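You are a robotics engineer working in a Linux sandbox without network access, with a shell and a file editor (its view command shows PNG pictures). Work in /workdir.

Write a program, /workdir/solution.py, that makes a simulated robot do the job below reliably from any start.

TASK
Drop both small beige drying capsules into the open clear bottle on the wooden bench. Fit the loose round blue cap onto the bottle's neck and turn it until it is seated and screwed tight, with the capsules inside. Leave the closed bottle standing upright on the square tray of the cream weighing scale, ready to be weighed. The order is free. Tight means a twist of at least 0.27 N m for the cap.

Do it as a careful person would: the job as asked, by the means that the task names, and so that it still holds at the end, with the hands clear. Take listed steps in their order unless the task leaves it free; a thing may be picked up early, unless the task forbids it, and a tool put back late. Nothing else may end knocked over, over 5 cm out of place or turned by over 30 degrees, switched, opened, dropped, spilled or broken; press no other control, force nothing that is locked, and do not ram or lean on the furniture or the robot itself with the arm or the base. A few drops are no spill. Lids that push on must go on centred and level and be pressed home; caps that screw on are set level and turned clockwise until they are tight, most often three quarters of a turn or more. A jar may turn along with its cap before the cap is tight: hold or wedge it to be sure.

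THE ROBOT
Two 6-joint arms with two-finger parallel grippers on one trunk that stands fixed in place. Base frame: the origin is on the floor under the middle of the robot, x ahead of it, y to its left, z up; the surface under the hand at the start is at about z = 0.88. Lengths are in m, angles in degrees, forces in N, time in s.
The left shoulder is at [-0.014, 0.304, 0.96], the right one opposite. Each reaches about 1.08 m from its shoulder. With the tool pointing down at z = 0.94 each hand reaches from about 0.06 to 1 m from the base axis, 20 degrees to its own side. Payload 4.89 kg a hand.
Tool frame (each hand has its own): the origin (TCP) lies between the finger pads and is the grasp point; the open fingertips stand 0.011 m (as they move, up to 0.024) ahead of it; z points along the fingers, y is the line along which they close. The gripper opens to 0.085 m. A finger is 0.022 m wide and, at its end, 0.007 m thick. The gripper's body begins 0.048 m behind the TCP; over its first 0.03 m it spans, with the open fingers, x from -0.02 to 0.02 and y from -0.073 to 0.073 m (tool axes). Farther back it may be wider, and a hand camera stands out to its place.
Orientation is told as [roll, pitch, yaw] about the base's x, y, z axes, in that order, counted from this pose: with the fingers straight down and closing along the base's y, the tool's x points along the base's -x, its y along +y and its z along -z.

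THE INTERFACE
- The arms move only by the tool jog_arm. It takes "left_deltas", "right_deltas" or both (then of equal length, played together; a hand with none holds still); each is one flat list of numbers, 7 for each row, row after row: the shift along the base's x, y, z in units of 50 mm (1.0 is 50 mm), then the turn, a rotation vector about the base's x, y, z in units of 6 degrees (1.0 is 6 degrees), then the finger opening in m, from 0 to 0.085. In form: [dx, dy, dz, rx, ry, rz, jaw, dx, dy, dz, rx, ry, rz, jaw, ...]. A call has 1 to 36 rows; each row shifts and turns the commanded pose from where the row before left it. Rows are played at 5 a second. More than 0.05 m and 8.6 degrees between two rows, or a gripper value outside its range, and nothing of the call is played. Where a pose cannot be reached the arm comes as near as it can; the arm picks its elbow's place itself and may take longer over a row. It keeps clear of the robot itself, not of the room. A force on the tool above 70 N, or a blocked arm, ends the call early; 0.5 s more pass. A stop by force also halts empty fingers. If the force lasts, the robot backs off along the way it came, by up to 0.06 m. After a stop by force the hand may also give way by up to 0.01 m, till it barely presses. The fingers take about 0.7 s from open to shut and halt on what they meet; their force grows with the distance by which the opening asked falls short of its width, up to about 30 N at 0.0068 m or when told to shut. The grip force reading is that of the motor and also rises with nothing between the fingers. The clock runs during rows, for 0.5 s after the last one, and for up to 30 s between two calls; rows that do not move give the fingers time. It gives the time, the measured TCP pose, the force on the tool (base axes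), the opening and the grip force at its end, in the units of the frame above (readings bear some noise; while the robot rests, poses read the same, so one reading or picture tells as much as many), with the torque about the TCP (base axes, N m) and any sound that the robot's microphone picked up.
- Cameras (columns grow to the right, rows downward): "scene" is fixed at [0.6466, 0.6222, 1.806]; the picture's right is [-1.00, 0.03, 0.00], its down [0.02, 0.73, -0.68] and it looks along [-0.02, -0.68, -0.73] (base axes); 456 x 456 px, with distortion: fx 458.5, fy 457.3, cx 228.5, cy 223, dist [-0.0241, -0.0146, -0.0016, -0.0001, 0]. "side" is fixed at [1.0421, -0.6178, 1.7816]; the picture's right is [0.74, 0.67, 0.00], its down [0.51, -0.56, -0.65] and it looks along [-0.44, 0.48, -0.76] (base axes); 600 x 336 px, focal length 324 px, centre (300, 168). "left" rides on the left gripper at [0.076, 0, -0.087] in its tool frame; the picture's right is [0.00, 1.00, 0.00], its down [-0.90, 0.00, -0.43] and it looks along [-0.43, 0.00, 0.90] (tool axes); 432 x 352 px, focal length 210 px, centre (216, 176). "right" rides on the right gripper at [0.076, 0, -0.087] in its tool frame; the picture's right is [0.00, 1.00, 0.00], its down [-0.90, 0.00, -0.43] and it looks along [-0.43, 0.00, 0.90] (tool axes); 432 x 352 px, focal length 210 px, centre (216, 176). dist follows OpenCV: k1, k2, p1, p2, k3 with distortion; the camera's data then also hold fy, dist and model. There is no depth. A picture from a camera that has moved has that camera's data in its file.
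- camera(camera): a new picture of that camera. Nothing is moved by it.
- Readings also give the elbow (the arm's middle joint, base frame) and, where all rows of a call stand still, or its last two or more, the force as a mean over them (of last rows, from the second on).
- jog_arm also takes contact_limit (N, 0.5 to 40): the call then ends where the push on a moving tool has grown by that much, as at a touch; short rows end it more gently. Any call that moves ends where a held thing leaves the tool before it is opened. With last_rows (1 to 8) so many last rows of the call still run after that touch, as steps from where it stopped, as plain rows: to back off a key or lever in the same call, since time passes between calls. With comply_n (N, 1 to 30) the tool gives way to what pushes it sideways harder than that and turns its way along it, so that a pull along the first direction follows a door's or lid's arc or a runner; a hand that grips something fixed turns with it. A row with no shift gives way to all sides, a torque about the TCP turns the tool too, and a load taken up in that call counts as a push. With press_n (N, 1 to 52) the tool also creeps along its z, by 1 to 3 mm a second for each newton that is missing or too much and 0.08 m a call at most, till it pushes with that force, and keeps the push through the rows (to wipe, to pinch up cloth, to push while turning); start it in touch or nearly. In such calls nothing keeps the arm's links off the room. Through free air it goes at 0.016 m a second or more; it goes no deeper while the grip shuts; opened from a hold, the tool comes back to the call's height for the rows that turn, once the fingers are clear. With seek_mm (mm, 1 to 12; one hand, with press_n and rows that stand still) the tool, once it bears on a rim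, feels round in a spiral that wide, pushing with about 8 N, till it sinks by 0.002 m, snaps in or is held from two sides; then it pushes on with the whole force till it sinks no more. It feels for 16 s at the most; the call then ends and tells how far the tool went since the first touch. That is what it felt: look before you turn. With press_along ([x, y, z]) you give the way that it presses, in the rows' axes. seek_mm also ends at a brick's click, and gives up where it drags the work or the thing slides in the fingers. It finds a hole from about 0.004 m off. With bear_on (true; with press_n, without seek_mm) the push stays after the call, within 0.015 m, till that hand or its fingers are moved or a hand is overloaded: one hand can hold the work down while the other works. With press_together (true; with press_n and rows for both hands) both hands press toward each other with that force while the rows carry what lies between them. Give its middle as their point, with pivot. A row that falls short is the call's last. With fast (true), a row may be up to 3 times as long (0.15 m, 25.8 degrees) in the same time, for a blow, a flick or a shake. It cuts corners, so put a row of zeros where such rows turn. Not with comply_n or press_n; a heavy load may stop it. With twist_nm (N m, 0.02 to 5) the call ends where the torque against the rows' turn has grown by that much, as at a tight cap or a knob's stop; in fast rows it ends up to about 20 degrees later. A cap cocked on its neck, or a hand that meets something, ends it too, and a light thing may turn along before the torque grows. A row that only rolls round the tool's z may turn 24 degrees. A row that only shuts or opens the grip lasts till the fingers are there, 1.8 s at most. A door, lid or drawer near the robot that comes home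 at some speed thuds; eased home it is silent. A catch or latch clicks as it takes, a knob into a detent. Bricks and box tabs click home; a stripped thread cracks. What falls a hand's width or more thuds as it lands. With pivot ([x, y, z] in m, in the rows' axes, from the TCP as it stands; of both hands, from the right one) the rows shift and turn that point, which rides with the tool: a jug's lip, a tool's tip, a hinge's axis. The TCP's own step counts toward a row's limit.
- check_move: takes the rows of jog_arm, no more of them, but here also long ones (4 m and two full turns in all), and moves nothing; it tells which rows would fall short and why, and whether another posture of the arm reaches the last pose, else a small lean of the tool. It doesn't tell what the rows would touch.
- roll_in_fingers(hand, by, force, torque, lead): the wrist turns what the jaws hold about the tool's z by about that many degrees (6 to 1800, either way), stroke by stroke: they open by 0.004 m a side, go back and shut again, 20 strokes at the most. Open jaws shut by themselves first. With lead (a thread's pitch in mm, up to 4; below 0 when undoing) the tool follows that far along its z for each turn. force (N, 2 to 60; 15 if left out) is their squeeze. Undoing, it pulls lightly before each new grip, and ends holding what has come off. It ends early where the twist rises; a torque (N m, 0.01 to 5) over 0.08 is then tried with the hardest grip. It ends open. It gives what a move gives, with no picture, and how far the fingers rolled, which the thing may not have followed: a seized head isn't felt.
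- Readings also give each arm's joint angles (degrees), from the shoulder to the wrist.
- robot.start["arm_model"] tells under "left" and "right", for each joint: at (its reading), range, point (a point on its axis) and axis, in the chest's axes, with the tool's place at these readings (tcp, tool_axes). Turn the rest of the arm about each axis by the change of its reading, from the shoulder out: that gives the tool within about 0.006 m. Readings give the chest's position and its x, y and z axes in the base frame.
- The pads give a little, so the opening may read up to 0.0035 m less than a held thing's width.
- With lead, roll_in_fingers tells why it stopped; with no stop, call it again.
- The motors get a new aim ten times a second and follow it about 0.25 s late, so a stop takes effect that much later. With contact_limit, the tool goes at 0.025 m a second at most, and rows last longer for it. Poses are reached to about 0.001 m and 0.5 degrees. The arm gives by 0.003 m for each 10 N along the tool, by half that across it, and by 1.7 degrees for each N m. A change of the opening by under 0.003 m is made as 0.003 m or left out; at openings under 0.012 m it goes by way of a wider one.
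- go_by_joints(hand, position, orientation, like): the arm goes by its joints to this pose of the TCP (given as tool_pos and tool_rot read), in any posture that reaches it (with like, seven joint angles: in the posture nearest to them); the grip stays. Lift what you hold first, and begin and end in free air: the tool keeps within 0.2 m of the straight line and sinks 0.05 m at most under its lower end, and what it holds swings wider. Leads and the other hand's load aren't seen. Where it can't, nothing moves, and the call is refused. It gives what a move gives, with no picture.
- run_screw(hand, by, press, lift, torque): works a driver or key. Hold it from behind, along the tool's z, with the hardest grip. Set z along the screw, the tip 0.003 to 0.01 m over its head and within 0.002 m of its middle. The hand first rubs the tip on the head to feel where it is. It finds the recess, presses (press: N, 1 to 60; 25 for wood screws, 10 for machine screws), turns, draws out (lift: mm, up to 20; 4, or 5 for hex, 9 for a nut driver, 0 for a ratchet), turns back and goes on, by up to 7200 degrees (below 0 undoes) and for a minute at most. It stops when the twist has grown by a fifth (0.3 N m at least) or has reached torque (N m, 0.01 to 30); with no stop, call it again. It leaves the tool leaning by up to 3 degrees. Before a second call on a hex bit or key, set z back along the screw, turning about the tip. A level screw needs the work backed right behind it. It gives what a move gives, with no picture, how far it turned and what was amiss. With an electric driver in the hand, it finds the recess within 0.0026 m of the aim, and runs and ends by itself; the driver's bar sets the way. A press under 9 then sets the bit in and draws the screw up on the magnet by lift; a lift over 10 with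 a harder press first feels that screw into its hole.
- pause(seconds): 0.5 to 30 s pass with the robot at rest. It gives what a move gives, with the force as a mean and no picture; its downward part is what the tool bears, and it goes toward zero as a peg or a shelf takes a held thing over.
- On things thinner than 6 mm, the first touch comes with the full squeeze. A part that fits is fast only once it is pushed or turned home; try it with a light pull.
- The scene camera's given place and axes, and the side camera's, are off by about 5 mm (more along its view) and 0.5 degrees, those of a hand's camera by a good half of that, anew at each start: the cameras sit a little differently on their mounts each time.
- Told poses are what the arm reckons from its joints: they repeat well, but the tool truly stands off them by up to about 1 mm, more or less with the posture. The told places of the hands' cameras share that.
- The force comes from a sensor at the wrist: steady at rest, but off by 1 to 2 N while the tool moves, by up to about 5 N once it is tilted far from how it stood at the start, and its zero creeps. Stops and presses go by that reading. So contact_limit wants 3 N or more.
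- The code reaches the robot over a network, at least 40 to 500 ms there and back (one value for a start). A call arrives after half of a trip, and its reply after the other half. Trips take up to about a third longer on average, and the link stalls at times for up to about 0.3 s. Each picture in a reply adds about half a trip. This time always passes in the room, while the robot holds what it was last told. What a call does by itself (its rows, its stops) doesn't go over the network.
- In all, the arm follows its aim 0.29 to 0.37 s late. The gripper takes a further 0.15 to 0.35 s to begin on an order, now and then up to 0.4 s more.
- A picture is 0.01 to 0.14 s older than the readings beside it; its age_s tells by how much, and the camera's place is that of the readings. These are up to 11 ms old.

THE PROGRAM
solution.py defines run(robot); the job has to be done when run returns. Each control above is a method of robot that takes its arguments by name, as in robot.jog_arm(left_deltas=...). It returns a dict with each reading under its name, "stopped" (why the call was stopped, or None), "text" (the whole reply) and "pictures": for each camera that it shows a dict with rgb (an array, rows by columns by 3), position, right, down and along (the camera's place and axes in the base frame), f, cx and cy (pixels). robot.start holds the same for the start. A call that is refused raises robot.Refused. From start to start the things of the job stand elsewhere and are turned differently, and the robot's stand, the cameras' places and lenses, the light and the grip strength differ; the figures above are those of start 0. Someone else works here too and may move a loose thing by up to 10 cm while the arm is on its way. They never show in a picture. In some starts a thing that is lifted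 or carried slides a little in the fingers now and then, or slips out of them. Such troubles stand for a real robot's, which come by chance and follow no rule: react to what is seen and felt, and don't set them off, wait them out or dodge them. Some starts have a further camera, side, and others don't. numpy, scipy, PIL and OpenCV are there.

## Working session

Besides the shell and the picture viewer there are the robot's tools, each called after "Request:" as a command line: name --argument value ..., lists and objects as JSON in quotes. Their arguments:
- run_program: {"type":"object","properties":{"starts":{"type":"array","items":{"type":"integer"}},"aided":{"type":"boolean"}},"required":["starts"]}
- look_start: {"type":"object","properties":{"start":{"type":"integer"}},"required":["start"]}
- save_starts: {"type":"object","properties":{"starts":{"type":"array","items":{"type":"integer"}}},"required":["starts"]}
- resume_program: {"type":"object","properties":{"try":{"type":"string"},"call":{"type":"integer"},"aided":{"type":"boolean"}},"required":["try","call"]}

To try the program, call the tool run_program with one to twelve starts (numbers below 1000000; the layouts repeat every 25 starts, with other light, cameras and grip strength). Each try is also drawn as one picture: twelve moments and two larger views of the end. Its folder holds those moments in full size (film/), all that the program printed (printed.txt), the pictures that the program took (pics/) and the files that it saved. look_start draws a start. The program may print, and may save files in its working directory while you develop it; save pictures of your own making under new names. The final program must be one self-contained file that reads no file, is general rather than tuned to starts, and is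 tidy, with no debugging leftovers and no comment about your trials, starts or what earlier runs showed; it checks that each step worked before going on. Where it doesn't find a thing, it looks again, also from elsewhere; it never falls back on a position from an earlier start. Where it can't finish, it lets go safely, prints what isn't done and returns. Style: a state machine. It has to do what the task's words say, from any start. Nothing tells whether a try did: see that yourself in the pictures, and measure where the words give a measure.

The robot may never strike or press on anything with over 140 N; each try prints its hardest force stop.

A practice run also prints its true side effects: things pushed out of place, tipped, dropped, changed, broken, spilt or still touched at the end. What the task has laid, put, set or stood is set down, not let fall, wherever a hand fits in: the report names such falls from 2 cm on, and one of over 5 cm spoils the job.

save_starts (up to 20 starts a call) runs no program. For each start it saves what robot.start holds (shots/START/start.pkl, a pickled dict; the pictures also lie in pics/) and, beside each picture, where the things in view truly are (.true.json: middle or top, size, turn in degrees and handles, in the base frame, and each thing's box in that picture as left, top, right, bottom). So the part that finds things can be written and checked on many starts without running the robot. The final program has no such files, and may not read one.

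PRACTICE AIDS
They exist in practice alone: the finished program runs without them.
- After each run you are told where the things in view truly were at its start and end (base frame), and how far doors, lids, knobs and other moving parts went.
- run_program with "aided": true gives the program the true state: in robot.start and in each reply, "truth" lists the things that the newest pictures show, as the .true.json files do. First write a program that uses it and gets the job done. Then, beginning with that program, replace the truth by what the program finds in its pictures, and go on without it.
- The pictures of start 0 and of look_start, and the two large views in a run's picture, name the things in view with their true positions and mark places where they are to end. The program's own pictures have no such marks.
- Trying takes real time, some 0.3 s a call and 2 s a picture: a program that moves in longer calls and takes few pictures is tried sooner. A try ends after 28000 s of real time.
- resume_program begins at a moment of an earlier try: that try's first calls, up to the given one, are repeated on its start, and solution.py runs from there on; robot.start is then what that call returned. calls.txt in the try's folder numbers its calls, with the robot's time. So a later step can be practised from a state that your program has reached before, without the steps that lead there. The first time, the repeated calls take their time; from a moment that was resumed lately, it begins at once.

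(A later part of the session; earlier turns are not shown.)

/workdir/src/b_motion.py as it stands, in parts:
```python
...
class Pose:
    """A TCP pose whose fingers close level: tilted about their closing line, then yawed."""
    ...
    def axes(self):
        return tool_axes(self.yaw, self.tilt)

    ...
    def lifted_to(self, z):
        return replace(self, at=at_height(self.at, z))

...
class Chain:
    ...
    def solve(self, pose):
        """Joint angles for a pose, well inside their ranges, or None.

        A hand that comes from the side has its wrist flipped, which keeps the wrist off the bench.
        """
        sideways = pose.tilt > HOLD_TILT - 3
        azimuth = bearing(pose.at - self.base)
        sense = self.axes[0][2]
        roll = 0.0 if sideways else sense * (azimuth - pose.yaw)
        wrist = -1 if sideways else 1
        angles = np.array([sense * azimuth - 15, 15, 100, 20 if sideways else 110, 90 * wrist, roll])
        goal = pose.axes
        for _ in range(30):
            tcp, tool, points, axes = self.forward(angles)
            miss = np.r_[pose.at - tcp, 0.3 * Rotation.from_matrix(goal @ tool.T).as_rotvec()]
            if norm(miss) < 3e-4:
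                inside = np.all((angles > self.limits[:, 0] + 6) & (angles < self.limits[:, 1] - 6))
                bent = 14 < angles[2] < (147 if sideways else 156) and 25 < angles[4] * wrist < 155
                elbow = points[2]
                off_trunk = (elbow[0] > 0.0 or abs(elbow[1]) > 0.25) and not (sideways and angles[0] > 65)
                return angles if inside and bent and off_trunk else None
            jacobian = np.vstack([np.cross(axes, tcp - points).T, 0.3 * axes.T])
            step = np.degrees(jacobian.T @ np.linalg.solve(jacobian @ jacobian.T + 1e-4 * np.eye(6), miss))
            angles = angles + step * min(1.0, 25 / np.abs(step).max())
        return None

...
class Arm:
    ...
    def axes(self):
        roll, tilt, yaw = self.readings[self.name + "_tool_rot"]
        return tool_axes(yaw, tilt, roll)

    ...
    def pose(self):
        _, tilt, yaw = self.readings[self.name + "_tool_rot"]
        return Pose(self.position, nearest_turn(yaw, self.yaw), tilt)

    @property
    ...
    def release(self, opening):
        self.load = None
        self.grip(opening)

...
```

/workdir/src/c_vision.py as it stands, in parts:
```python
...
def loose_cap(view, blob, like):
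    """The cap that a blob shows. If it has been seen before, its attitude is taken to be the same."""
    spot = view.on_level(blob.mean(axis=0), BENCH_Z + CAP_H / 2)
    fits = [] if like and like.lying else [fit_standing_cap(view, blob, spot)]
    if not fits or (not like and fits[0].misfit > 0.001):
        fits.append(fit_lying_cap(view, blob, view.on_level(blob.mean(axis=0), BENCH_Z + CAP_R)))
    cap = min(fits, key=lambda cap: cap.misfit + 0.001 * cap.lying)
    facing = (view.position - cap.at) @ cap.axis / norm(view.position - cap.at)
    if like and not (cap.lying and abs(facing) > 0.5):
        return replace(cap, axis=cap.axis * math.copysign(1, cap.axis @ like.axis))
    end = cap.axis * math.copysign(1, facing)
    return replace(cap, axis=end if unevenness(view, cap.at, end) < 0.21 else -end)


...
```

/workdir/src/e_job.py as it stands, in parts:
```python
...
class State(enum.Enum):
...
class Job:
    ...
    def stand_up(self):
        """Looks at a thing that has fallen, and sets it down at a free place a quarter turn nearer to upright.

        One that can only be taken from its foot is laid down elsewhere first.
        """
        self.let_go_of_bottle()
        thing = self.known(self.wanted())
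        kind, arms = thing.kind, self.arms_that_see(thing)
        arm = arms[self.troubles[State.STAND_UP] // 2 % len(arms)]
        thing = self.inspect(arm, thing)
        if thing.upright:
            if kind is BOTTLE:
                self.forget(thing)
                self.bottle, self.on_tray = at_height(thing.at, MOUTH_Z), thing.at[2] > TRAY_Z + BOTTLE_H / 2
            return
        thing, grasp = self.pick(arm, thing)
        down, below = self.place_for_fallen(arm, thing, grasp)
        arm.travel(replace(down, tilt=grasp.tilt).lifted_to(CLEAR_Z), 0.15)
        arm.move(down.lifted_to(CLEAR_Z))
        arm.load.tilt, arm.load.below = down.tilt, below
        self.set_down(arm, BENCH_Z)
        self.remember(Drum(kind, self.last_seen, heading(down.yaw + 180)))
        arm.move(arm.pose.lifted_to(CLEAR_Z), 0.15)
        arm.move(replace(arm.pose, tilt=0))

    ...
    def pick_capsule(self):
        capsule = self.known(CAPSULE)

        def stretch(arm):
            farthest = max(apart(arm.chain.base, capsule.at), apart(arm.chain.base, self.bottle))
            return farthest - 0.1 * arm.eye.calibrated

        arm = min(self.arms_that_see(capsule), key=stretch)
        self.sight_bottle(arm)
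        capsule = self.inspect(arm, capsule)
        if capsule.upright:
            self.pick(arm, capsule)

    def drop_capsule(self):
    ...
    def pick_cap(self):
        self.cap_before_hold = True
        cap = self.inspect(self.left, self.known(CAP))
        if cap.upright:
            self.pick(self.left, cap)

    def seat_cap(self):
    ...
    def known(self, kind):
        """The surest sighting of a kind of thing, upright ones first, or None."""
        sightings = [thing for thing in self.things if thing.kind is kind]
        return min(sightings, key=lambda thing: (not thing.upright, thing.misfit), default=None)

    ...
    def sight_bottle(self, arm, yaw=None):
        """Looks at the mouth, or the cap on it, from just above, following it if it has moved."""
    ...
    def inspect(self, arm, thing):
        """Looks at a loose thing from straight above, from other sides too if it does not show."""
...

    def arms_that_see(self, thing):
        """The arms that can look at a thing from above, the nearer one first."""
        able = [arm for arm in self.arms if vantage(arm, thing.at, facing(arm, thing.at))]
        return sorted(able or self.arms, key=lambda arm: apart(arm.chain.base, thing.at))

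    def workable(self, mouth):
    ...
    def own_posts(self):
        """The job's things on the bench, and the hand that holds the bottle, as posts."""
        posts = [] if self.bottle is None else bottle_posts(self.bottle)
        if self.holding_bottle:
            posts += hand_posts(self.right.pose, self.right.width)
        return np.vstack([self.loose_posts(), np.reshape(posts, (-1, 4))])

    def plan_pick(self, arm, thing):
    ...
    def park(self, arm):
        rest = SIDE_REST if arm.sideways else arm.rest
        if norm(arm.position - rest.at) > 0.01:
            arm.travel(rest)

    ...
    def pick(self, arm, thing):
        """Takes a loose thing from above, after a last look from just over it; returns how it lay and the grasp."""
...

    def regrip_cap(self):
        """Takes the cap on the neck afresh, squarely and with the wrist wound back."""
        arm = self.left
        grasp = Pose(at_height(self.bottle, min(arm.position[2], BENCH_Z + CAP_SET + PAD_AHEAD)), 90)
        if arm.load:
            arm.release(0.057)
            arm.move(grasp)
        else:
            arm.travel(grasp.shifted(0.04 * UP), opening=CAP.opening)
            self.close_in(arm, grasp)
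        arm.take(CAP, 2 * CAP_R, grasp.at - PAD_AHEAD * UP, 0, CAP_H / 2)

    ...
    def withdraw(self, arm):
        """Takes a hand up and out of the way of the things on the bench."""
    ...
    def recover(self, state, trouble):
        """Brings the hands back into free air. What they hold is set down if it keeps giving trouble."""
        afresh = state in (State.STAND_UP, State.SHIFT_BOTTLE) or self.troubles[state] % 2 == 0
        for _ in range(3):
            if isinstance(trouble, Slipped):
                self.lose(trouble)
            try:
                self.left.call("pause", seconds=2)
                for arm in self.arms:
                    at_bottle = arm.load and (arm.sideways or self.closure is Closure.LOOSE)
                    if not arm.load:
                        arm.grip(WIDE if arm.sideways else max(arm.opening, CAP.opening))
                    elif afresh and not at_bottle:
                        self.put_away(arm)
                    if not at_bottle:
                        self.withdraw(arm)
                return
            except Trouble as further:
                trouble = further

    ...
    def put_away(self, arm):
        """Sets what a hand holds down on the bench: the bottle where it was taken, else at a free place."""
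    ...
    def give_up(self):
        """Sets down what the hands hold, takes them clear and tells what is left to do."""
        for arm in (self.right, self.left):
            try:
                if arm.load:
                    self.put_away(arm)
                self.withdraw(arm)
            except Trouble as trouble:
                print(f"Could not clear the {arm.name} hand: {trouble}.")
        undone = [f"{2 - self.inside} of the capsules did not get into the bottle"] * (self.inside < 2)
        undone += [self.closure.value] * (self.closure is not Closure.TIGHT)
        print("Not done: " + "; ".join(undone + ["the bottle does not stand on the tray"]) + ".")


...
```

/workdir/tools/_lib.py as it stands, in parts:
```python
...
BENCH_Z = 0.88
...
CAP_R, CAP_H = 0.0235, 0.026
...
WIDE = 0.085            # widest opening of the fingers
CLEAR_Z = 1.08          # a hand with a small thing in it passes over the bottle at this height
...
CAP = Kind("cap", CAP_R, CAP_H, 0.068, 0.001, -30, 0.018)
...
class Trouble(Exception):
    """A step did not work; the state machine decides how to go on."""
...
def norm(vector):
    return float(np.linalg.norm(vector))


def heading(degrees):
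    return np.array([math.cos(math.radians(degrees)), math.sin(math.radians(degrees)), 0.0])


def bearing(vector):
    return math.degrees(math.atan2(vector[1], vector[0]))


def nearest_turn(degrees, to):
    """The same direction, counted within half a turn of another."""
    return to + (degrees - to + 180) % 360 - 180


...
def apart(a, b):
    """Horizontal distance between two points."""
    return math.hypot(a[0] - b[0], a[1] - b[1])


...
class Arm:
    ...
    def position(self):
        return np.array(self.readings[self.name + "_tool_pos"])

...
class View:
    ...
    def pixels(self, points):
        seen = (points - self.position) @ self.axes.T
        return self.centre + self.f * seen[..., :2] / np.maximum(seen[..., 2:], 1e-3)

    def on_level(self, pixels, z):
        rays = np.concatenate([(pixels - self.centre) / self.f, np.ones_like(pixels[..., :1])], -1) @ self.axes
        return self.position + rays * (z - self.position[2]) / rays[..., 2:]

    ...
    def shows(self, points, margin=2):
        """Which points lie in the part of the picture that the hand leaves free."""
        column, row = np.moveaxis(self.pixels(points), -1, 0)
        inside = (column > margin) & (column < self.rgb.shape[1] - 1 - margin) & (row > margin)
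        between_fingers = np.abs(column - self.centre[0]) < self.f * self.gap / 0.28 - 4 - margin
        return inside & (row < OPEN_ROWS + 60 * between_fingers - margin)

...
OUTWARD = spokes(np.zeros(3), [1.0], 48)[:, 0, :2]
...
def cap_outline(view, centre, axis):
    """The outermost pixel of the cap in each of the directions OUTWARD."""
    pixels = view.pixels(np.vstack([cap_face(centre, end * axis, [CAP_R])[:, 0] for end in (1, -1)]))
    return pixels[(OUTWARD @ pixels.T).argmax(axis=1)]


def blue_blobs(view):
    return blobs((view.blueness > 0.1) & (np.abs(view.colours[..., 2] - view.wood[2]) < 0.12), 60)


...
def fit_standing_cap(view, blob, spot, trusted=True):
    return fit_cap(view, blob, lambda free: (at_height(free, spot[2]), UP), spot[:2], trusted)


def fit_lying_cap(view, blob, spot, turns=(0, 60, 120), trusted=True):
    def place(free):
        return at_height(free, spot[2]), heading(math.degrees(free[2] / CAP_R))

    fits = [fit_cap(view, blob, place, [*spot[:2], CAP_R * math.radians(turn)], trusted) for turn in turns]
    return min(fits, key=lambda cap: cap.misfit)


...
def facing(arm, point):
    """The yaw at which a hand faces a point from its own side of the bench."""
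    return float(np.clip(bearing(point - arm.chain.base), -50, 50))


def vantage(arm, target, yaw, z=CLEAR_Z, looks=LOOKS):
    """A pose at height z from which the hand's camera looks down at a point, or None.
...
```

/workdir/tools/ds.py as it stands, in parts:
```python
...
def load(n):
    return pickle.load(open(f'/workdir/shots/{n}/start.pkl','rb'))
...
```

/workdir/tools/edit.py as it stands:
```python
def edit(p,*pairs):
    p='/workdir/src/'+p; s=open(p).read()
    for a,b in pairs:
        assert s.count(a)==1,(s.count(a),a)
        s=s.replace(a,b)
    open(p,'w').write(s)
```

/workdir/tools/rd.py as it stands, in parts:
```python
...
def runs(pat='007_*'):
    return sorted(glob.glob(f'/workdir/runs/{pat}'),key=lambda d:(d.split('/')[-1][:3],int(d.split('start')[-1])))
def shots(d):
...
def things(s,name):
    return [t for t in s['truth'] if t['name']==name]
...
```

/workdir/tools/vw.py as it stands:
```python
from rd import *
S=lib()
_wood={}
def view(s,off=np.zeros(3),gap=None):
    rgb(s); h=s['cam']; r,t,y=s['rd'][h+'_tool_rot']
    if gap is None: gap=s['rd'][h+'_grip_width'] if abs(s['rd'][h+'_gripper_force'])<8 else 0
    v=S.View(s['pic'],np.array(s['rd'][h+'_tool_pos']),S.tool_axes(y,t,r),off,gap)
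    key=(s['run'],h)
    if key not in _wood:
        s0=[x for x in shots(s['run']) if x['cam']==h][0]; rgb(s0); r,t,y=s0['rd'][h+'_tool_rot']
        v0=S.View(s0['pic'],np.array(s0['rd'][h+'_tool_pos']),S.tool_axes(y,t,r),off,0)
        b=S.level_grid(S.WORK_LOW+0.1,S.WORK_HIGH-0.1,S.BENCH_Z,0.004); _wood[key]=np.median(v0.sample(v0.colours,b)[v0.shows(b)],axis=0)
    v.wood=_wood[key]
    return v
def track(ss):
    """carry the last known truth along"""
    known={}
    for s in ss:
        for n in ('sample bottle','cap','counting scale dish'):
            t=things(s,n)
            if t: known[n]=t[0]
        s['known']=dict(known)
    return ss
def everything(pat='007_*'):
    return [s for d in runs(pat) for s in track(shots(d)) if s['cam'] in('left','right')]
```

View /workdir/view/a.png

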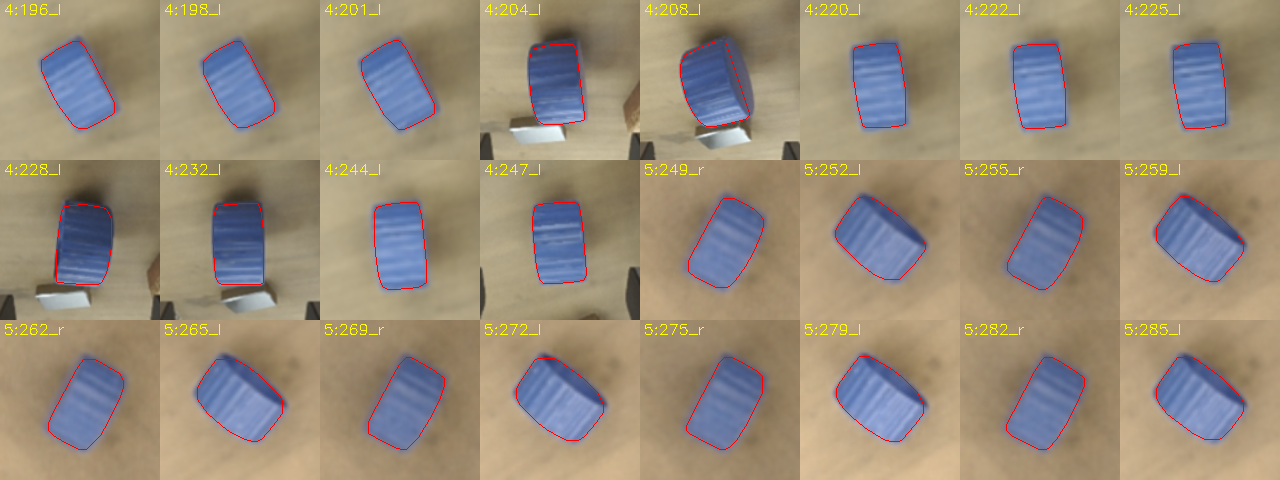

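```bash
cd /workdir; python3 tools/tl.py 013_start6 28,38 | cut -c1-230; python3 - <<'E'
import pickle
log=pickle.load(open('/workdir/runs/013_start6/rec.pkl','rb'))
for i in (31,33,34,37): print(i,log[i]['rep'].get('right_joint angles'),log[i]['rep'].get('right_elbow'))
print(log[34]['rep']['text'][:300])
E
cat > /tmp/ev4.py <<'E'
import sys; sys.path.insert(0,'/workdir/tools')
from vw import *
from multiprocessing import Pool
def measures(v,b,cap):
    ext=(S.OUTWARD@b.T).max(1)+0.5
    r=np.sum(S.cap_outline(v,cap.at,cap.axis)*S.OUTWARD,1)-ext
    px=S.norm(cap.at-v.position)/v.f*1e3
    r2=r-np.clip(np.median(r),-1.2,1.2)
    return cap.misfit*1e3,np.abs(r).mean()*px,np.sqrt((r2**2).mean())*px,np.median(r)
def work(d):
    out=[]
    for s in track(shots(d)):
        if s['cam'] not in('left','right') or s['tag']=='start': continue
        if not any(k in d for k in('010','013_start4','013_start5')) and not any(k in s['tag'] for k in ('spot','survey')): continue
        t=things(s,'cap')
        if not t or t[0]['centre'][2]>0.906: continue
        if abs(s['rd'][s['cam']+'_gripper_force'])>8: continue
        v=view(s); c=np.array(t[0]['centre'])
        if not v.shows(c,20): continue
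        bl=[b for b in S.blue_blobs(v) if S.norm(b.mean(0)-v.pixels(c))<25]
        if not bl: continue
        b=bl[0]; st=S.fit_standing_cap(v,b,v.on_level(b.mean(0),0.893)); ly=S.fit_lying_cap(v,b,v.on_level(b.mean(0),0.9035))
        sl=np.degrees(np.arctan2(S.apart(v.position,c),v.position[2]-c[2]))
        out.append((s['name'],round(t[0].get('tilt',0)/90),sl,S.norm(v.position-c),measures(v,b,st),measures(v,b,ly)))
    return out
with Pool(2) as p: R=[x for o in p.map(work,runs('009_*')+runs('010_*')+runs('013_*')) for x in o]
pickle.dump(R,open('/tmp/R.pkl','wb'))
np.set_printoptions(precision=1,suppress=True)
for lo,hi,dm in((0,20,0.33),(20,33,0.33),(0,33,1),(33,60,1)):
  for a in (0,1,2):
    Q=[r for r in R if r[1]==a and lo<=r[2]<hi and r[3]<dm]
    if Q: print((lo,hi,dm),a,len(Q),*['m%d st %s ly %s d %s'%(k,np.percentile([r[4][k] for r in Q],[0,50,100]),np.percentile([r[5][k] for r in Q],[0,50,100]),np.percentile([r[4][k]-r[5][k] for r in Q],[0,5,95,100])) for k in (2,)],'bias',np.percentile([r[4+(a==1)][3] for r in Q],[0,50,100]))
E
python3 /tmp/ev4.py
```

```text
28 pick_capsule/inspect/spot CAM r desicca[ 278. -373.  895.] sample [370.  18. 948.] desicca[314. 140. 895.]
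29 pick_capsule/pick r  [ 279.6 -372.9 1079.8] [ 0.   0.  11.9] w45.2 F [0.7 0.1 0.3] Tz0.00  
30 pick_capsule/pick r  [ 279.  -373.2  958.9] [-0.2  0.1 12.4] w45.2 F [-0.1 -0.1  0.3] Tz0.00  
31 pick_capsule/pick/spot CAM r desicca[ 278. -373.  895.] sample [370.  18. 948.] desicca[314. 140. 895.]
32 pick_capsule/pick/close_in r {'contact_limit': 5} [ 278.4 -372.6  913.7] [-0.2  0.1 12.4] w45.2 F [0.  0.3 0.5] Tz0.01  
33 pick_capsule/pick r  [ 278.4 -372.7  913.8] [-0.2  0.1 12.4] w18.6 F [0.  0.2 0.6] Tz0.02  
34 drop_capsule/sight_bottle r  [ 278.8 -372.5  946.9] [-0.1 -9.1 12.4] w18.6 F [ 0.2 -0.2  0.5] Tz0.00 [-0.1 -0.  18.8] 
35 recover r {'seconds': 2} [ 278.8 -372.6  946.9] [-0.1 -9.1 12.4] w18.6 F [ 0.5 -0.4  0.6] Tz-0.01 [-0.1 -0.  18.8] 
36 recover l  [ 359.9  500.  1200.4] [-0.3 -0.1  0. ] w85.1 F [1.  0.3 0. ] Tz-0.02  
37 recover/withdraw r  [ 278.6 -373.1 1079.9] [-0.1 -9.1 12.4] w18.6 F [-0.1 -0.1  0. ] Tz0.00 [-0.1 -0.  18.8] 
38 drop_capsule/sight_bottle r  [ 394.8   48.  1079.7] [ 0.4 -0.4 49.8] w18.6 F [0.  0.  0.4] Tz0.00 [-0.1 -0.  18.8] 
31 None None
33 [-24.4, -44.4, 0.0, 150.4, 106.0, 90.2, -36.7] [-0.2081, -0.2911, 1.2641]
34 [-34.0, -58.7, 0.0, 149.6, 97.3, 83.5, -46.0] [-0.2371, -0.211, 1.181]
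37 [-34.2, -55.2, 0.0, 129.6, 80.8, 83.5, -46.2] [-0.225, -0.218, 1.2021]
time_s: 63.9
left_tool_pos: [0.3599, 0.5001, 1.2003]
left_tool_rot: [-0.3, -0.1, 0.0]
left_contact_force: [0.9, 0.5, 0.0]
left_torque: [-0.07, 0.16, -0.02]
left_grip_width: 0.0851
left_gripper_force: 0.1
left_joint angles: [-40.8, -27.7, 0.0, 102.0, 74.2, 89.7, -40.8]
left_elbow: [-0.0851, 0.286, 1.
(0, 20, 0.33) 0 33 m2 st [0.6 0.8 2.4] ly [3.1 3.8 4.8] d [-3.9 -3.6 -2.1 -1.7] bias [0.  0.5 1.2]
(0, 20, 0.33) 1 70 m2 st [3.2 3.8 5.7] ly [0.7 1.3 2.8] d [0.6 1.6 4.  4.5] bias [0.4 1.  1.6]
(0, 20, 0.33) 2 14 m2 st [0.6 0.8 0.9] ly [3.3 3.7 4.5] d [-3.8 -3.5 -2.6 -2.4] bias [0.3 0.5 0.8]
(20, 33, 0.33) 0 51 m2 st [0.6 1.5 3.3] ly [1.5 3.3 5.2] d [-4.  -3.1  0.4  1. ] bias [-0.6  0.7  2.8]
(20, 33, 0.33) 1 7 m2 st [2.1 3.4 3.6] ly [0.4 2.3 3.6] d [-0.1 -0.1  1.7  1.8] bias [0.2 0.8 1.2]
(20, 33, 0.33) 2 1 m2 st [1.9 1.9 1.9] ly [2.5 2.5 2.5] d [-0.6 -0.6 -0.6 -0.6] bias [0.1 0.1 0.1]
(0, 33, 1) 0 140 m2 st [0.3 1.  3.3] ly [1.5 3.7 6. ] d [-5.4 -4.7 -0.3  1. ] bias [-0.6  0.5  2.8]
(0, 33, 1) 1 88 m2 st [2.1 3.8 5.7] ly [0.4 1.3 3.6] d [-0.1  1.1  3.9  4.5] bias [0.2 1.  1.6]
(0, 33, 1) 2 31 m2 st [0.4 0.8 1.9] ly [1.9 3.7 5.2] d [-4.8 -4.1 -0.8 -0.6] bias [0.  0.6 1. ]
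(33, 60, 1) 0 24 m2 st [ 0.6  1.3 19.4] ly [ 1.6  2.8 18.4] d [-5.7 -4.   0.2  1. ] bias [0.2 0.7 4.8]
(33, 60, 1) 1 27 m2 st [0.7 1.8 4.7] ly [0.4 0.9 2.2] d [-0.3 -0.2  3.7  4.2] bias [-0.8  0.9  2.8]
(33, 60, 1) 2 5 m2 st [0.6 0.7 0.9] ly [2.6 3.7 4.4] d [-3.6 -3.6 -2.1 -1.9] bias [0.7 1.3 2. ]
```

```bash
cd /workdir; PYTHONPATH=tools python3 - <<'E'
from edit import edit
edit('c_vision.py',('''    spot = view.on_level(blob.mean(axis=0), BENCH_Z + CAP_H / 2)
    fits = [] if like and like.lying else [fit_standing_cap(view, blob, spot)]
    if not fits or (not like and fits[0].misfit > 0.001):
        fits.append(fit_lying_cap(view, blob, view.on_level(blob.mean(axis=0), BENCH_Z + CAP_R)))
    cap = min(fits, key=lambda cap: cap.misfit + 0.001 * cap.lying)
''','''    def mismatch(cap):
        off = np.sum(cap_outline(view, cap.at, cap.axis) * OUTWARD, axis=1) - (OUTWARD @ blob.T).max(axis=1)
        return np.std(off) * norm(cap.at - view.position) / view.f + 0.0003 * cap.lying

    fits = [fit_standing_cap(view, blob, view.on_level(blob.mean(axis=0), BENCH_Z + CAP_H / 2)),
            fit_lying_cap(view, blob, view.on_level(blob.mean(axis=0), BENCH_Z + CAP_R))]
    cap = min((cap for cap in fits if like is None or cap.lying == like.lying), key=mismatch)
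'''))
edit('b_motion.py',('''        _, tilt, yaw = self.readings[self.name + "_tool_rot"]
        return Pose(self.position, nearest_turn(yaw, self.yaw), tilt)
''','''        _, closing, fingers = self.axes.T
        yaw = nearest_turn(bearing(closing) - 90, self.yaw)
        return Pose(self.position, yaw, math.degrees(math.atan2(-fingers @ heading(yaw), -fingers[2])))
'''),
('''                off_trunk = (elbow[0] > 0.0 or abs(elbow[1]) > 0.25) and not (sideways and angles[0] > 65)
''','''                off_trunk = (elbow[0] > 0.0 or abs(elbow[1]) > 0.25) and (angles[0] < 65 if sideways else angles[1] > -41)
'''))
edit('e_job.py',('''        if self.holding_bottle:
            self.right.release(WIDE)
''','''        if self.holding_bottle:
            self.park(self.left)
            self.right.release(WIDE)
'''),
('''        for arm in (self.right, self.left):
            try:
                if arm.load:
                    self.put_away(arm)
                self.withdraw(arm)
''','''        for arm in self.arms:
            try:
                if arm.load:
                    self.put_away(arm)
                self.withdraw(arm)
                self.park(arm)
'''),
('''        kind, arms = thing.kind, self.arms_that_see(thing)
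        arm = arms[self.troubles[State.STAND_UP] // 2 % len(arms)]
''','''        kind, arm = thing.kind, self.choose_arm(State.STAND_UP, thing, lambda arm: apart(arm.chain.base, thing.at))
'''),
('''        arm = min(self.arms_that_see(capsule), key=stretch)
        self.sight_bottle(arm)
        capsule = self.inspect(arm, capsule)
        if capsule.upright:
            self.pick(arm, capsule)
''','''        arm = self.choose_arm(State.PICK_CAPSULE, capsule, stretch)
        self.sight_bottle(arm)
        self.pick_upright(arm, capsule)
'''),
('''        cap = self.inspect(self.left, self.known(CAP))
        if cap.upright:
            self.pick(self.left, cap)
''','''        self.pick_upright(self.left, self.known(CAP))
'''),
('''    def arms_that_see(self, thing):
        """The arms that can look at a thing from above, the nearer one first."""
        able = [arm for arm in self.arms if vantage(arm, thing.at, facing(arm, thing.at))]
        return sorted(able or self.arms, key=lambda arm: apart(arm.chain.base, thing.at))
''','''    def choose_arm(self, state, thing, cost):
        """The better of the arms that reach a thing; the other one takes turns with it if the step keeps failing."""
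        def reaches(arm):
            poses = [Pose(thing.at, facing(arm, thing.at), tilt) for tilt in (0, -30)]
            return any(arm.reaches(pose, pose.lifted_to(CLEAR_Z)) for pose in poses)

        able = sorted(list(filter(reaches, self.arms)) or self.arms, key=cost)
        return able[self.troubles[state] // 2 % len(able)]
'''),
('''    def regrip_cap(self):''','''    def pick_upright(self, arm, thing):
        thing = self.inspect(arm, thing)
        if not thing.upright:
            raise Trouble("it has fallen over")
        self.pick(arm, thing)

    def regrip_cap(self):'''))
E
./build.sh dev exp/e8.py
```

```text
1782 solution.py
```

Request:
run_program --starts '[1,4,5,6,7,10]' --aided true

```text
start 1: the program ran to its end; ended at 736 s after 376 calls; force stops 0; side effects: sample bottle tipped; sample bottle was dropped, not set down; picture: runs/014_start1/film.png
truly, at the start (base frame, m): desiccant capsule middle [0.316, -0.34, 0.895], turned 78.0 degrees; sample bottle middle [0.657, 0.078, 0.948], turned 109.0 degrees; desiccant capsule middle [0.455, 0.049, 0.895], turned -70.0 degrees; counting scale dish top [0.97, -0.17, 0.975], turned -90.0 degrees; cap middle [0.461, 0.19, 0.893], turned -90.0 degrees; sanding block middle [0.551, 0.31, 0.895], turned -10.0 degrees; ground spacer middle [0.631, 0.2, 0.886], turned -78.0 degrees
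truly, at the end (base frame, m): desiccant capsule middle [0.966, -0.161, 0.989], turned 35.0 degrees; sample bottle middle [0.981, -0.171, 1.008], turned 89.0 degrees; desiccant capsule middle [0.988, -0.173, 0.988], turned -58.0 degrees; counting scale dish top [0.97, -0.17, 0.974], turned -90.0 degrees; square nut blank middle [0.6, 0.43, 0.885], turned -90.0 degrees; sanding block middle [0.551, 0.31, 0.895], turned -10.0 degrees; dowel collar middle [0.65, 0.58, 0.896], turned -90.0 degrees; battery pack middle [0.7, -0.54, 0.909], turned -90.0 degrees; square nut blank middle [0.66, 0.48, 0.885], turned -90.0 degrees; battery pack middle [0.68, -0.43, 0.909], turned -90.0 degrees
truly, parts that move: thickness gauge switch turns from 0 (shut) to 90 (open) degrees: 0 at the start, 0 to 0 on the way, 0 at the end; thickness gauge lever turns from 0 (shut) to 70 (open) degrees: -0 at the start, -0 to -0 on the way, -0 at the end; thickness gauge plunger slides from 0 (shut) to 58 (open) mm: -0 at the start, -0 to -0 on the way, -0 at the end; hand tapper crank turns from 0 (shut) to 2345 (open) degrees: 0 at the start, 0 to 0 on the way, 0 at the end; hand tapper spindle slides from 0 (shut) to 11 (open) mm: 0 at the start, 0 to 0 on the way, 0 at the end; counting scale zero button slides from 0 (shut) to 4 (open) mm: -0 at the start, -0 to -0 on the way, -0 at the end; counting scale piece dial turns from 0 (shut) to 180 (open) degrees: 0 at the start, 0 to 0 on the way, 0 at the end; counting scale switch turns from 0 (shut) to 90 (open) degrees: -0 at the start, -0 to -0 on the way, -0 at the end
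DROP capsule [ 0.52 -0.09  1.08]
Could not drop the capsule into the bottle: the capsule slipped out of the fingers.
Could not stand up what has fallen: it is no longer where it was.
DROP cap [0.54 0.16 1.08]
Could not set the cap on the neck: the cap slipped out of the fingers.
Could not pick up the cap: the hand cannot get at it.
The cap went round by 410 degrees and took 0.47 N m.
DROP bottle [ 0.9  -0.18  1.11]
Could not stand the bottle on the tray: the bottle slipped out of the fingers.
Could not look over the bench: no bottle is to be seen.
Could not look over the bench: no bottle is to be seen.
Could not look over the bench: no bottle is to be seen.
Could not look over the bench: no bottle is to be seen.
Could not look over the bench: no bottle is to be seen.
Could not look over the bench: no bottle is to be seen.
Not done: the bottle does not stand on the tray.
surv find_tray pick_caps drop_caps pick_caps drop_caps stan_up surv stan_up stan_up pick_caps drop_caps hold_bott pick_cap seat_cap surv pick_cap shif_bott pick_cap hold_bott seat_cap scre_cap carr_bott surv surv surv surv surv surv cpu 14

start 4: the program ran to its end; ended at 960 s after 338 calls; force stops 0; side effects: count bolt was pushed out of place; count bolt was pushed out of place; sample bottle/cap was dropped, not set down; sample bottle was dropped, not set down; picture: runs/014_start4/film.png
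truly, at the start (base frame, m): desiccant capsule middle [0.478, 0.121, 0.895], turned -115.0 degrees; sample bottle middle [0.734, 0.082, 0.948], turned 32.0 degrees; desiccant capsule middle [0.396, -0.126, 0.895], turned -171.0 degrees; counting scale dish top [0.92, -0.17, 0.975], turned -90.0 degrees; cap middle [0.546, 0.19, 0.893], turned -90.0 degrees; sanding block middle [0.636, 0.31, 0.895], turned -10.0 degrees; square nut blank middle [0.55, 0.43, 0.885], turned -90.0 degrees; ground spacer middle [0.716, 0.2, 0.886], turned -78.0 degrees
truly, at the end (base frame, m): desiccant capsule middle [0.896, -0.175, 0.988], turned -157.0 degrees; sample bottle middle [0.913, -0.169, 1.042], turned 24.0 degrees; desiccant capsule middle [0.892, -0.173, 1.012], turned -59.0 degrees; counting scale dish top [0.92, -0.17, 0.974], turned -90.0 degrees; cap middle [0.913, -0.169, 1.103], turned 63.0 degrees; counting scale zero button middle [0.755, -0.195, 0.93], slid to -0.0 (shut 0.0, open 0.004); counting scale piece dial middle [0.748, -0.258, 0.922], turned to 0.0 degrees (shut 0.0, open 180.0); counting scale pan middle [0.92, -0.17, 0.978], slid to 0.0011 (shut -0.003, open 0.014); counting scale switch middle [0.82, -0.312, 0.922], turned to -0.0 degrees (shut 0.0, open 90.0); large nut middle [0.632, -0.096, 0.888], turned -97.0 degrees; hex bolt middle [0.619, -0.307, 0.887], turned -96.0 degrees; large nut middle [0.679, -0.051, 0.888], turned -86.0 degrees; large nut middle [0.633, -0.05, 0.888], turned -96.0 degrees; hex bolt middle [0.568, -0.307, 0.887], turned -91.0 degrees; thickness gauge lever middle [0.928, 0.072, 1.152], turned to -0.0 degrees (shut 0.0, open 70.0); hex bolt middle [0.532, -0.131, 0.887], turned 33.0 degrees
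truly, parts that move: thickness gauge switch turns from 0 (shut) to 90 (open) degrees: 0 at the start, 0 to 0 on the way, -0 at the end; thickness gauge lever turns from 0 (shut) to 70 (open) degrees: -0 at the start, -0 to -0 on the way, -0 at the end; hand tapper crank turns from 0 (shut) to 2345 (open) degrees: 0 at the start, 0 to 0 on the way, 0 at the end; thickness gauge plunger slides from 0 (shut) to 58 (open) mm: -0 at the start, -0 to -0 on the way, -0 at the end; hand tapper spindle slides from 0 (shut) to 11 (open) mm: 0 at the start, 0 to 0 on the way, 0 at the end; dowel collar steel dowel slides from 0 (shut) to 13 (open) mm: 0 at the start, 0 to 0 on the way, 0 at the end; bush housing bronze bush slides from 0 (shut) to 17 (open) mm: 0 at the start, 0 to 0 on the way, 0 at the end; counting scale zero button slides from 0 (shut) to 4 (open) mm: -0 at the start, -0 to -0 on the way, -0 at the end
DROP capsule [ 0.4  -0.12  1.02]
Could not drop the capsule into the bottle: the capsule slipped out of the fingers.
DROP cap [0.65 0.15 1.08]
Could not set the cap on the neck: the cap slipped out of the fingers.
Could not stand up what has fallen: the cap slipped out of the fingers.
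Could not stand up what has fallen: the left hand did not get there: stopped in row 15 (left hand): the arm was blocked (hand on something outside); the commanded pose is now the measured one.
Could not set the cap on the neck: it does not go down over the neck.
The cap went round by 412 degrees and took 0.47 N m.
DROP bottle [ 0.7  -0.16  1.1 ]
Could not stand the bottle on the tray: the bottle slipped out of the fingers.
Done: the closed bottle stands on the tray with both capsules in it.
surv find_tray pick_caps drop_caps pick_caps drop_caps stan_up stan_up pick_caps drop_caps hold_bott pick_cap seat_cap surv stan_up surv stan_up hold_bott seat_cap surv stan_up stan_up stan_up pick_cap hold_bott seat_cap scre_cap carr_bott surv stan_up stan_up hold_bott carr_bott cpu 20

start 5: the program ran to its end; ended at 922 s after 373 calls; force stops 0; side effects: none; picture: runs/014_start5/film.png
truly, at the start (base frame, m): desiccant capsule middle [0.455, -0.267, 0.895], turned 0.0 degrees; sample bottle middle [0.366, 0.167, 0.948], turned 77.0 degrees; desiccant capsule middle [0.494, 0.033, 0.895], turned 104.0 degrees; counting scale dish top [0.92, -0.12, 0.975], turned -90.0 degrees; hex bolt middle [0.568, -0.257, 0.887], turned -91.0 degrees; hex bolt middle [0.53, -0.124, 0.887], turned -89.0 degrees; hex bolt middle [0.619, -0.257, 0.887], turned -96.0 degrees; large nut middle [0.542, -0.047, 0.888], turned -96.0 degrees; hex bolt middle [0.653, -0.124, 0.887], turned -83.0 degrees; counting scale piece dial middle [0.748, -0.208, 0.922], turned to 0.0 degrees (shut 0.0, open 180.0); battery pack middle [0.63, -0.38, 0.909], turned -90.0 degrees; counting scale zero button middle [0.755, -0.145, 0.93], slid to -0.0 (shut 0.0, open 0.004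); large nut middle [0.632, -0.046, 0.888], turned -97.0 degrees; cap middle [0.444, 0.24, 0.893], turned -90.0 degrees; sanding block middle [0.534, 0.36, 0.895], turned -10.0 degrees; large nut middle [0.633, 0.0, 0.888], turned -96.0 degrees
truly, at the end (base frame, m): desiccant capsule middle [0.921, -0.101, 1.024], turned 160.0 degrees; sample bottle middle [0.92, -0.122, 1.042], turned -162.0 degrees; desiccant capsule middle [0.919, -0.101, 0.994], turned 115.0 degrees; counting scale dish top [0.92, -0.12, 0.974], turned -90.0 degrees; cap middle [0.92, -0.122, 1.103], turned -149.0 degrees; counting scale piece dial middle [0.748, -0.208, 0.922], turned to 0.0 degrees (shut 0.0, open 180.0); counting scale pan middle [0.92, -0.12, 0.978], slid to 0.0011 (shut -0.003, open 0.014); counting scale switch middle [0.82, -0.262, 0.922], turned to -0.0 degrees (shut 0.0, open 90.0); hex bolt middle [0.653, -0.124, 0.887], turned -83.0 degrees; hex bolt middle [0.619, -0.257, 0.887], turned -96.0 degrees; large nut middle [0.632, -0.046, 0.888], turned -97.0 degrees; large nut middle [0.678, -0.001, 0.888], turned -87.0 degrees; large nut middle [0.633, 0.0, 0.888], turned -96.0 degrees; hex bolt middle [0.568, -0.257, 0.887], turned -91.0 degrees; hex bolt middle [0.53, -0.124, 0.887], turned -89.0 degrees; battery pack middle [0.63, -0.38, 0.909], turned -90.0 degrees
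truly, parts that move: counting scale piece dial turns from 0 (shut) to 180 (open) degrees: 0 at the start, 0 to 0 on the way, 0 at the end; counting scale zero button slides from 0 (shut) to 4 (open) mm: -0 at the start, -0 to -0 on the way, -0 at the end; thickness gauge switch turns from 0 (shut) to 90 (open) degrees: 0 at the start, 0 to 0 on the way, 0 at the end; thickness gauge lever turns from 0 (shut) to 70 (open) degrees: -0 at the start, -0 to -0 on the way, -0 at the end; thickness gauge plunger slides from 0 (shut) to 58 (open) mm: -0 at the start, -0 to -0 on the way, -0 at the end; hand tapper crank turns from 0 (shut) to 2345 (open) degrees: 0 at the start, 0 to 0 on the way, 0 at the end; counting scale switch turns from 0 (shut) to 90 (open) degrees: -0 at the start, -0 to -0 on the way, -0 at the end; counting scale pan slides from -3 (shut) to 14 (open) mm: 0 at the start, 0 to 1.8 on the way, 1.1 at the end
DROP capsule [ 0.42 -0.04  1.08]
Could not drop the capsule into the bottle: the capsule slipped out of the fingers.
Could not pick up a capsule: it has fallen over.
DROP cap [0.44 0.24 0.99]
Could not set the cap on the neck: the cap slipped out of the fingers.
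Could not stand up what has fallen: it is no longer where it was.
Could not stand up what has fallen: it is no longer where it was.
The cap went round by 411 degrees and took 0.50 N m.
DROP bottle [ 0.58 -0.04  1.11]
Could not stand the bottle on the tray: the bottle slipped out of the fingers.
Could not stand up what has fallen: the hand touched something on the way.
Could not stand up what has fallen: the hand touched something on the way.
Done: the closed bottle stands on the tray with both capsules in it.
surv find_tray pick_caps drop_caps pick_caps drop_caps surv pick_caps stan_up stan_up pick_caps drop_caps hold_bott pick_cap seat_cap surv stan_up stan_up surv stan_up surv stan_up stan_up pick_cap hold_bott seat_cap scre_cap carr_bott surv stan_up surv stan_up surv stan_up stan_up hold_bott carr_bott cpu 23

start 6: the program ran to its end; ended at 410 s after 190 calls; force stops 0; side effects: none; picture: runs/014_start6/film.png
truly, at the start (base frame, m): desiccant capsule middle [0.278, -0.373, 0.895], turned 77.0 degrees; sample bottle middle [0.37, 0.018, 0.948], turned 33.0 degrees; desiccant capsule middle [0.314, 0.14, 0.895], turned 105.0 degrees; counting scale dish top [0.87, -0.17, 0.975], turned -90.0 degrees; hex bolt middle [0.48, -0.174, 0.887], turned -89.0 degrees; large nut middle [0.492, -0.097, 0.888], turned -96.0 degrees; hex bolt middle [0.518, -0.307, 0.887], turned -91.0 degrees; large nut middle [0.582, -0.096, 0.888], turned -97.0 degrees; hex bolt middle [0.603, -0.174, 0.887], turned -83.0 degrees; hex bolt middle [0.569, -0.307, 0.887], turned -96.0 degrees; large nut middle [0.583, -0.05, 0.888], turned -96.0 degrees; counting scale zero button middle [0.705, -0.195, 0.93], slid to -0.0 (shut 0.0, open 0.004);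 cap middle [0.43, 0.134, 0.893], turned -90.0 degrees; counting scale piece dial middle [0.698, -0.258, 0.922], turned to 0.0 degrees (shut 0.0, open 180.0); large nut middle [0.629, -0.051, 0.888], turned -86.0 degrees
truly, at the end (base frame, m): desiccant capsule middle [0.278, -0.373, 0.895], turned 77.0 degrees; sample bottle middle [0.37, 0.018, 0.948], turned 33.0 degrees; desiccant capsule middle [0.371, 0.017, 0.9], turned -165.0 degrees; counting scale dish top [0.87, -0.17, 0.975], turned -90.0 degrees; square nut blank middle [0.5, 0.43, 0.885], turned -90.0 degrees; battery pack middle [0.6, -0.54, 0.909], turned -90.0 degrees; dowel collar middle [0.55, 0.58, 0.896], turned -90.0 degrees; square nut blank middle [0.56, 0.48, 0.885], turned -90.0 degrees; battery pack middle [0.58, -0.43, 0.909], turned -90.0 degrees; dry bearing middle [0.58, -0.72, 0.889], turned -90.0 degrees; bush housing bronze bush middle [0.62, 0.66, 0.917], slid to 0.0 (shut 0.0, open 0.017); hex bolt middle [0.518, -0.307, 0.887], turned -91.0 degrees; sanding block middle [0.52, 0.254, 0.895], turned -10.0 degrees; hand file middle [0.482, -0.88, 0.891], turned -87.0 degrees; bush housing middle [0.62, 0.66, 0.895], turned -90.0 degrees; hex bolt middle [0.569, -0.307, 0.887], turned -96.0 degrees
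truly, parts that move: counting scale zero button slides from 0 (shut) to 4 (open) mm: -0 at the start, -0 to -0 on the way, -0 at the end; counting scale piece dial turns from 0 (shut) to 180 (open) degrees: 0 at the start, 0 to 0 on the way, 0 at the end; thickness gauge switch turns from 0 (shut) to 90 (open) degrees: 0 at the start, 0 to 0 on the way, 0 at the end; thickness gauge lever turns from 0 (shut) to 70 (open) degrees: -0 at the start, -0 to -0 on the way, -0 at the end; hand tapper crank turns from 0 (shut) to 2345 (open) degrees: 0 at the start, 0 to 0 on the way, 0 at the end; thickness gauge plunger slides from 0 (shut) to 58 (open) mm: -0 at the start, -0 to -0 on the way, -0 at the end; hand tapper spindle slides from 0 (shut) to 11 (open) mm: 0 at the start, 0 to 0 on the way, 0 at the end; hand tapper carriage slides from 0 (shut) to 100 (open) mm: 0 at the start, 0 to 0 on the way, 0 at the end
Could not pick up a capsule: the left hand did not get there: it fell short.
DROP capsule [0.31 0.14 1.05]
Could not drop the capsule into the bottle: the capsule slipped out of the fingers.
Could not pick up a capsule: it is no longer where it was.
Could not pick up a capsule: it has fallen over.
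Could not pick up a capsule: the fingers closed to 12 mm, which is not the capsule.
Could not pick up a capsule: the left hand did not get there: it fell short.
Could not pick up a capsule: the left hand did not get there: it fell short.
Not done: 1 of the capsules did not get into the bottle; the cap is not on the bottle; the bottle does not stand on the tray.
surv find_tray pick_caps pick_caps drop_caps pick_caps surv pick_caps stan_up stan_up pick_caps drop_caps surv pick_caps surv pick_caps surv pick_caps cpu 17

start 7: the program ran to its end; ended at 587 s after 268 calls; force stops 0; side effects: bank d stock on the floor; picture: runs/014_start7/film.png
truly, at the start (base frame, m): desiccant capsule middle [0.314, 0.08, 0.895], turned -63.0 degrees; sample bottle middle [0.605, 0.005, 0.948], turned -77.0 degrees; desiccant capsule middle [0.444, -0.077, 0.895], turned 154.0 degrees; counting scale dish top [0.97, -0.17, 0.975], turned -90.0 degrees; cap middle [0.406, 0.19, 0.893], turned -90.0 degrees; hex bolt middle [0.58, -0.174, 0.887], turned -89.0 degrees; large nut middle [0.592, -0.097, 0.888], turned -96.0 degrees; sanding block middle [0.496, 0.31, 0.895], turned -10.0 degrees; ground spacer middle [0.576, 0.2, 0.886], turned -78.0 degrees; hex bolt middle [0.618, -0.307, 0.887], turned -91.0 degrees; large nut middle [0.682, -0.096, 0.888], turned -97.0 degrees; hex bolt middle [0.703, -0.174, 0.887], turned -83.0 degrees; large nut middle [0.683, -0.05, 0.888], turned -96.0 degrees; hex bolt middle [0.669, -0.307, 0.887], turned -96.0 degrees
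truly, at the end (base frame, m): desiccant capsule middle [0.64, -0.017, 0.009], turned 100.0 degrees; sample bottle middle [0.651, 0.065, 0.948], turned -80.0 degrees; desiccant capsule middle [0.652, 0.065, 0.9], turned 153.0 degrees; counting scale dish top [0.97, -0.17, 0.975], turned -90.0 degrees; sanding block middle [0.496, 0.31, 0.895], turned -10.0 degrees; square nut blank middle [0.6, 0.43, 0.885], turned -90.0 degrees; dowel collar steel dowel middle [0.65, 0.58, 0.917], slid to 0.0 (shut 0.0, open 0.013); dowel collar middle [0.65, 0.58, 0.896], turned -90.0 degrees; battery pack middle [0.7, -0.54, 0.909], turned -90.0 degrees; square nut blank middle [0.66, 0.48, 0.885], turned -90.0 degrees; battery pack middle [0.68, -0.43, 0.909], turned -90.0 degrees; cap middle [0.406, 0.19, 0.893], turned -90.0 degrees
truly, parts that move: thickness gauge switch turns from 0 (shut) to 90 (open) degrees: 0 at the start, 0 to 0 on the way, 0 at the end; thickness gauge lever turns from 0 (shut) to 70 (open) degrees: -0 at the start, -0 to -0 on the way, -0 at the end; thickness gauge plunger slides from 0 (shut) to 58 (open) mm: -0 at the start, -0 to -0 on the way, -0 at the end; hand tapper crank turns from 0 (shut) to 2345 (open) degrees: 0 at the start, 0 to 0 on the way, 0 at the end; hand tapper spindle slides from 0 (shut) to 11 (open) mm: 0 at the start, 0 to 0 on the way, 0 at the end; dowel collar steel dowel slides from 0 (shut) to 13 (open) mm: 0 at the start, 0 to 0 on the way, 0 at the end; counting scale zero button slides from 0 (shut) to 4 (open) mm: -0 at the start, -0 to -0 on the way, -0 at the end; counting scale piece dial turns from 0 (shut) to 180 (open) degrees: 0 at the start, 0 to 0 on the way, 0 at the end
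DROP capsule [0.63 0.09 1.08]
Could not drop the capsule into the bottle: the capsule slipped out of the fingers.
Could not stand up what has fallen: it is no longer where it was.
Could not stand up what has fallen: it is no longer where it was.
Could not stand up what has fallen: it is no longer where it was.
Could not stand up what has fallen: it is no longer where it was.
Could not pick up a capsule: it is no longer where it was.
Could not pick up a capsule: it is no longer where it was.
Could not pick up a capsule: it is no longer where it was.
Could not stand up what has fallen: it is no longer where it was.
Could not stand up what has fallen: it is no longer where it was.
Not done: 1 of the capsules did not get into the bottle; the cap is not on the bottle; the bottle does not stand on the tray.
surv find_tray pick_caps drop_caps pick_caps drop_caps stan_up surv stan_up surv stan_up surv stan_up surv pick_caps surv pick_caps surv pick_caps surv stan_up surv stan_up cpu 31

start 10: the program ran to its end; ended at 618 s after 291 calls; force stops 0; side effects: count bolt was pushed out of place; sample bottle was dropped, not set down; sample bottle/cap was dropped, not set down; picture: runs/014_start10/film.png
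truly, at the start (base frame, m): desiccant capsule middle [0.442, 0.019, 0.895], turned 161.0 degrees; sample bottle middle [0.584, -0.065, 0.948], turned 144.0 degrees; desiccant capsule middle [0.525, -0.233, 0.895], turned 29.0 degrees; counting scale dish top [0.97, -0.22, 0.975], turned -90.0 degrees; cap middle [0.449, 0.14, 0.893], turned -90.0 degrees; sanding block middle [0.539, 0.26, 0.895], turned -10.0 degrees; ground spacer middle [0.619, 0.15, 0.886], turned -78.0 degrees; square nut blank middle [0.6, 0.38, 0.885], turned -90.0 degrees
truly, at the end (base frame, m): desiccant capsule middle [0.942, -0.23, 0.994], turned 44.0 degrees; sample bottle middle [0.961, -0.219, 1.042], turned 36.0 degrees; desiccant capsule middle [0.94, -0.224, 1.024], turned -46.0 degrees; counting scale dish top [0.97, -0.22, 0.974], turned -90.0 degrees; cap middle [0.961, -0.219, 1.103], turned -133.0 degrees; counting scale zero button middle [0.805, -0.245, 0.93], slid to -0.0 (shut 0.0, open 0.004); counting scale piece dial middle [0.798, -0.308, 0.922], turned to 0.0 degrees (shut 0.0, open 180.0); counting scale pan middle [0.97, -0.22, 0.978], slid to 0.0011 (shut -0.003, open 0.014); counting scale switch middle [0.87, -0.362, 0.922], turned to -0.0 degrees (shut 0.0, open 90.0); hex bolt middle [0.703, -0.224, 0.887], turned -83.0 degrees; large nut middle [0.682, -0.146, 0.888], turned -97.0 degrees; large nut middle [0.729, -0.1, 0.888], turned -86.0 degrees; hex bolt middle [0.669, -0.358, 0.887], turned -96.0 degrees; large nut middle [0.683, -0.1, 0.888], turned -96.0 degrees; thickness gauge lever middle [0.978, 0.022, 1.152], turned to -0.0 degrees (shut 0.0, open 70.0); hex bolt middle [0.62, -0.366, 0.887], turned -91.0 degrees
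truly, parts that move: thickness gauge switch turns from 0 (shut) to 90 (open) degrees: 0 at the start, 0 to 0 on the way, 0 at the end; hand tapper crank turns from 0 (shut) to 2345 (open) degrees: 0 at the start, 0 to 0 on the way, 0 at the end; thickness gauge lever turns from 0 (shut) to 70 (open) degrees: -0 at the start, -0 to -0 on the way, -0 at the end; thickness gauge plunger slides from 0 (shut) to 58 (open) mm: -0 at the start, -0 to -0 on the way, -0 at the end; hand tapper spindle slides from 0 (shut) to 11 (open) mm: 0 at the start, 0 to 0 on the way, 0 at the end; hand tapper oiler button slides from 0 (shut) to 4 (open) mm: -0 at the start, -0 to -0 on the way, -0 at the end; hand tapper carriage slides from 0 (shut) to 100 (open) mm: 0 at the start, 0 to 0 on the way, 0 at the end; dowel collar steel dowel slides from 0 (shut) to 13 (open) mm: 0 at the start, 0 to 0 on the way, 0 at the end
DROP capsule [ 0.53 -0.01  1.08]
Could not drop the capsule into the bottle: the capsule slipped out of the fingers.
Could not stand up what has fallen: it is no longer where it was.
DROP cap [ 0.58 -0.02  1.08]
Could not set the cap on the neck: the cap slipped out of the fingers.
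Could not take hold of the bottle: the cap slipped out of the fingers.
The cap went round by 411 degrees and took 0.49 N m.
DROP bottle [ 0.86 -0.23  1.11]
Could not stand the bottle on the tray: the bottle slipped out of the fingers.
Done: the closed bottle stands on the tray with both capsules in it.
surv find_tray pick_caps drop_caps pick_caps drop_caps stan_up surv pick_caps drop_caps hold_bott pick_cap seat_cap surv stan_up stan_up pick_cap hold_bott surv pick_cap hold_bott seat_cap scre_cap carr_bott surv stan_up stan_up hold_bott carr_bott cpu 16
```

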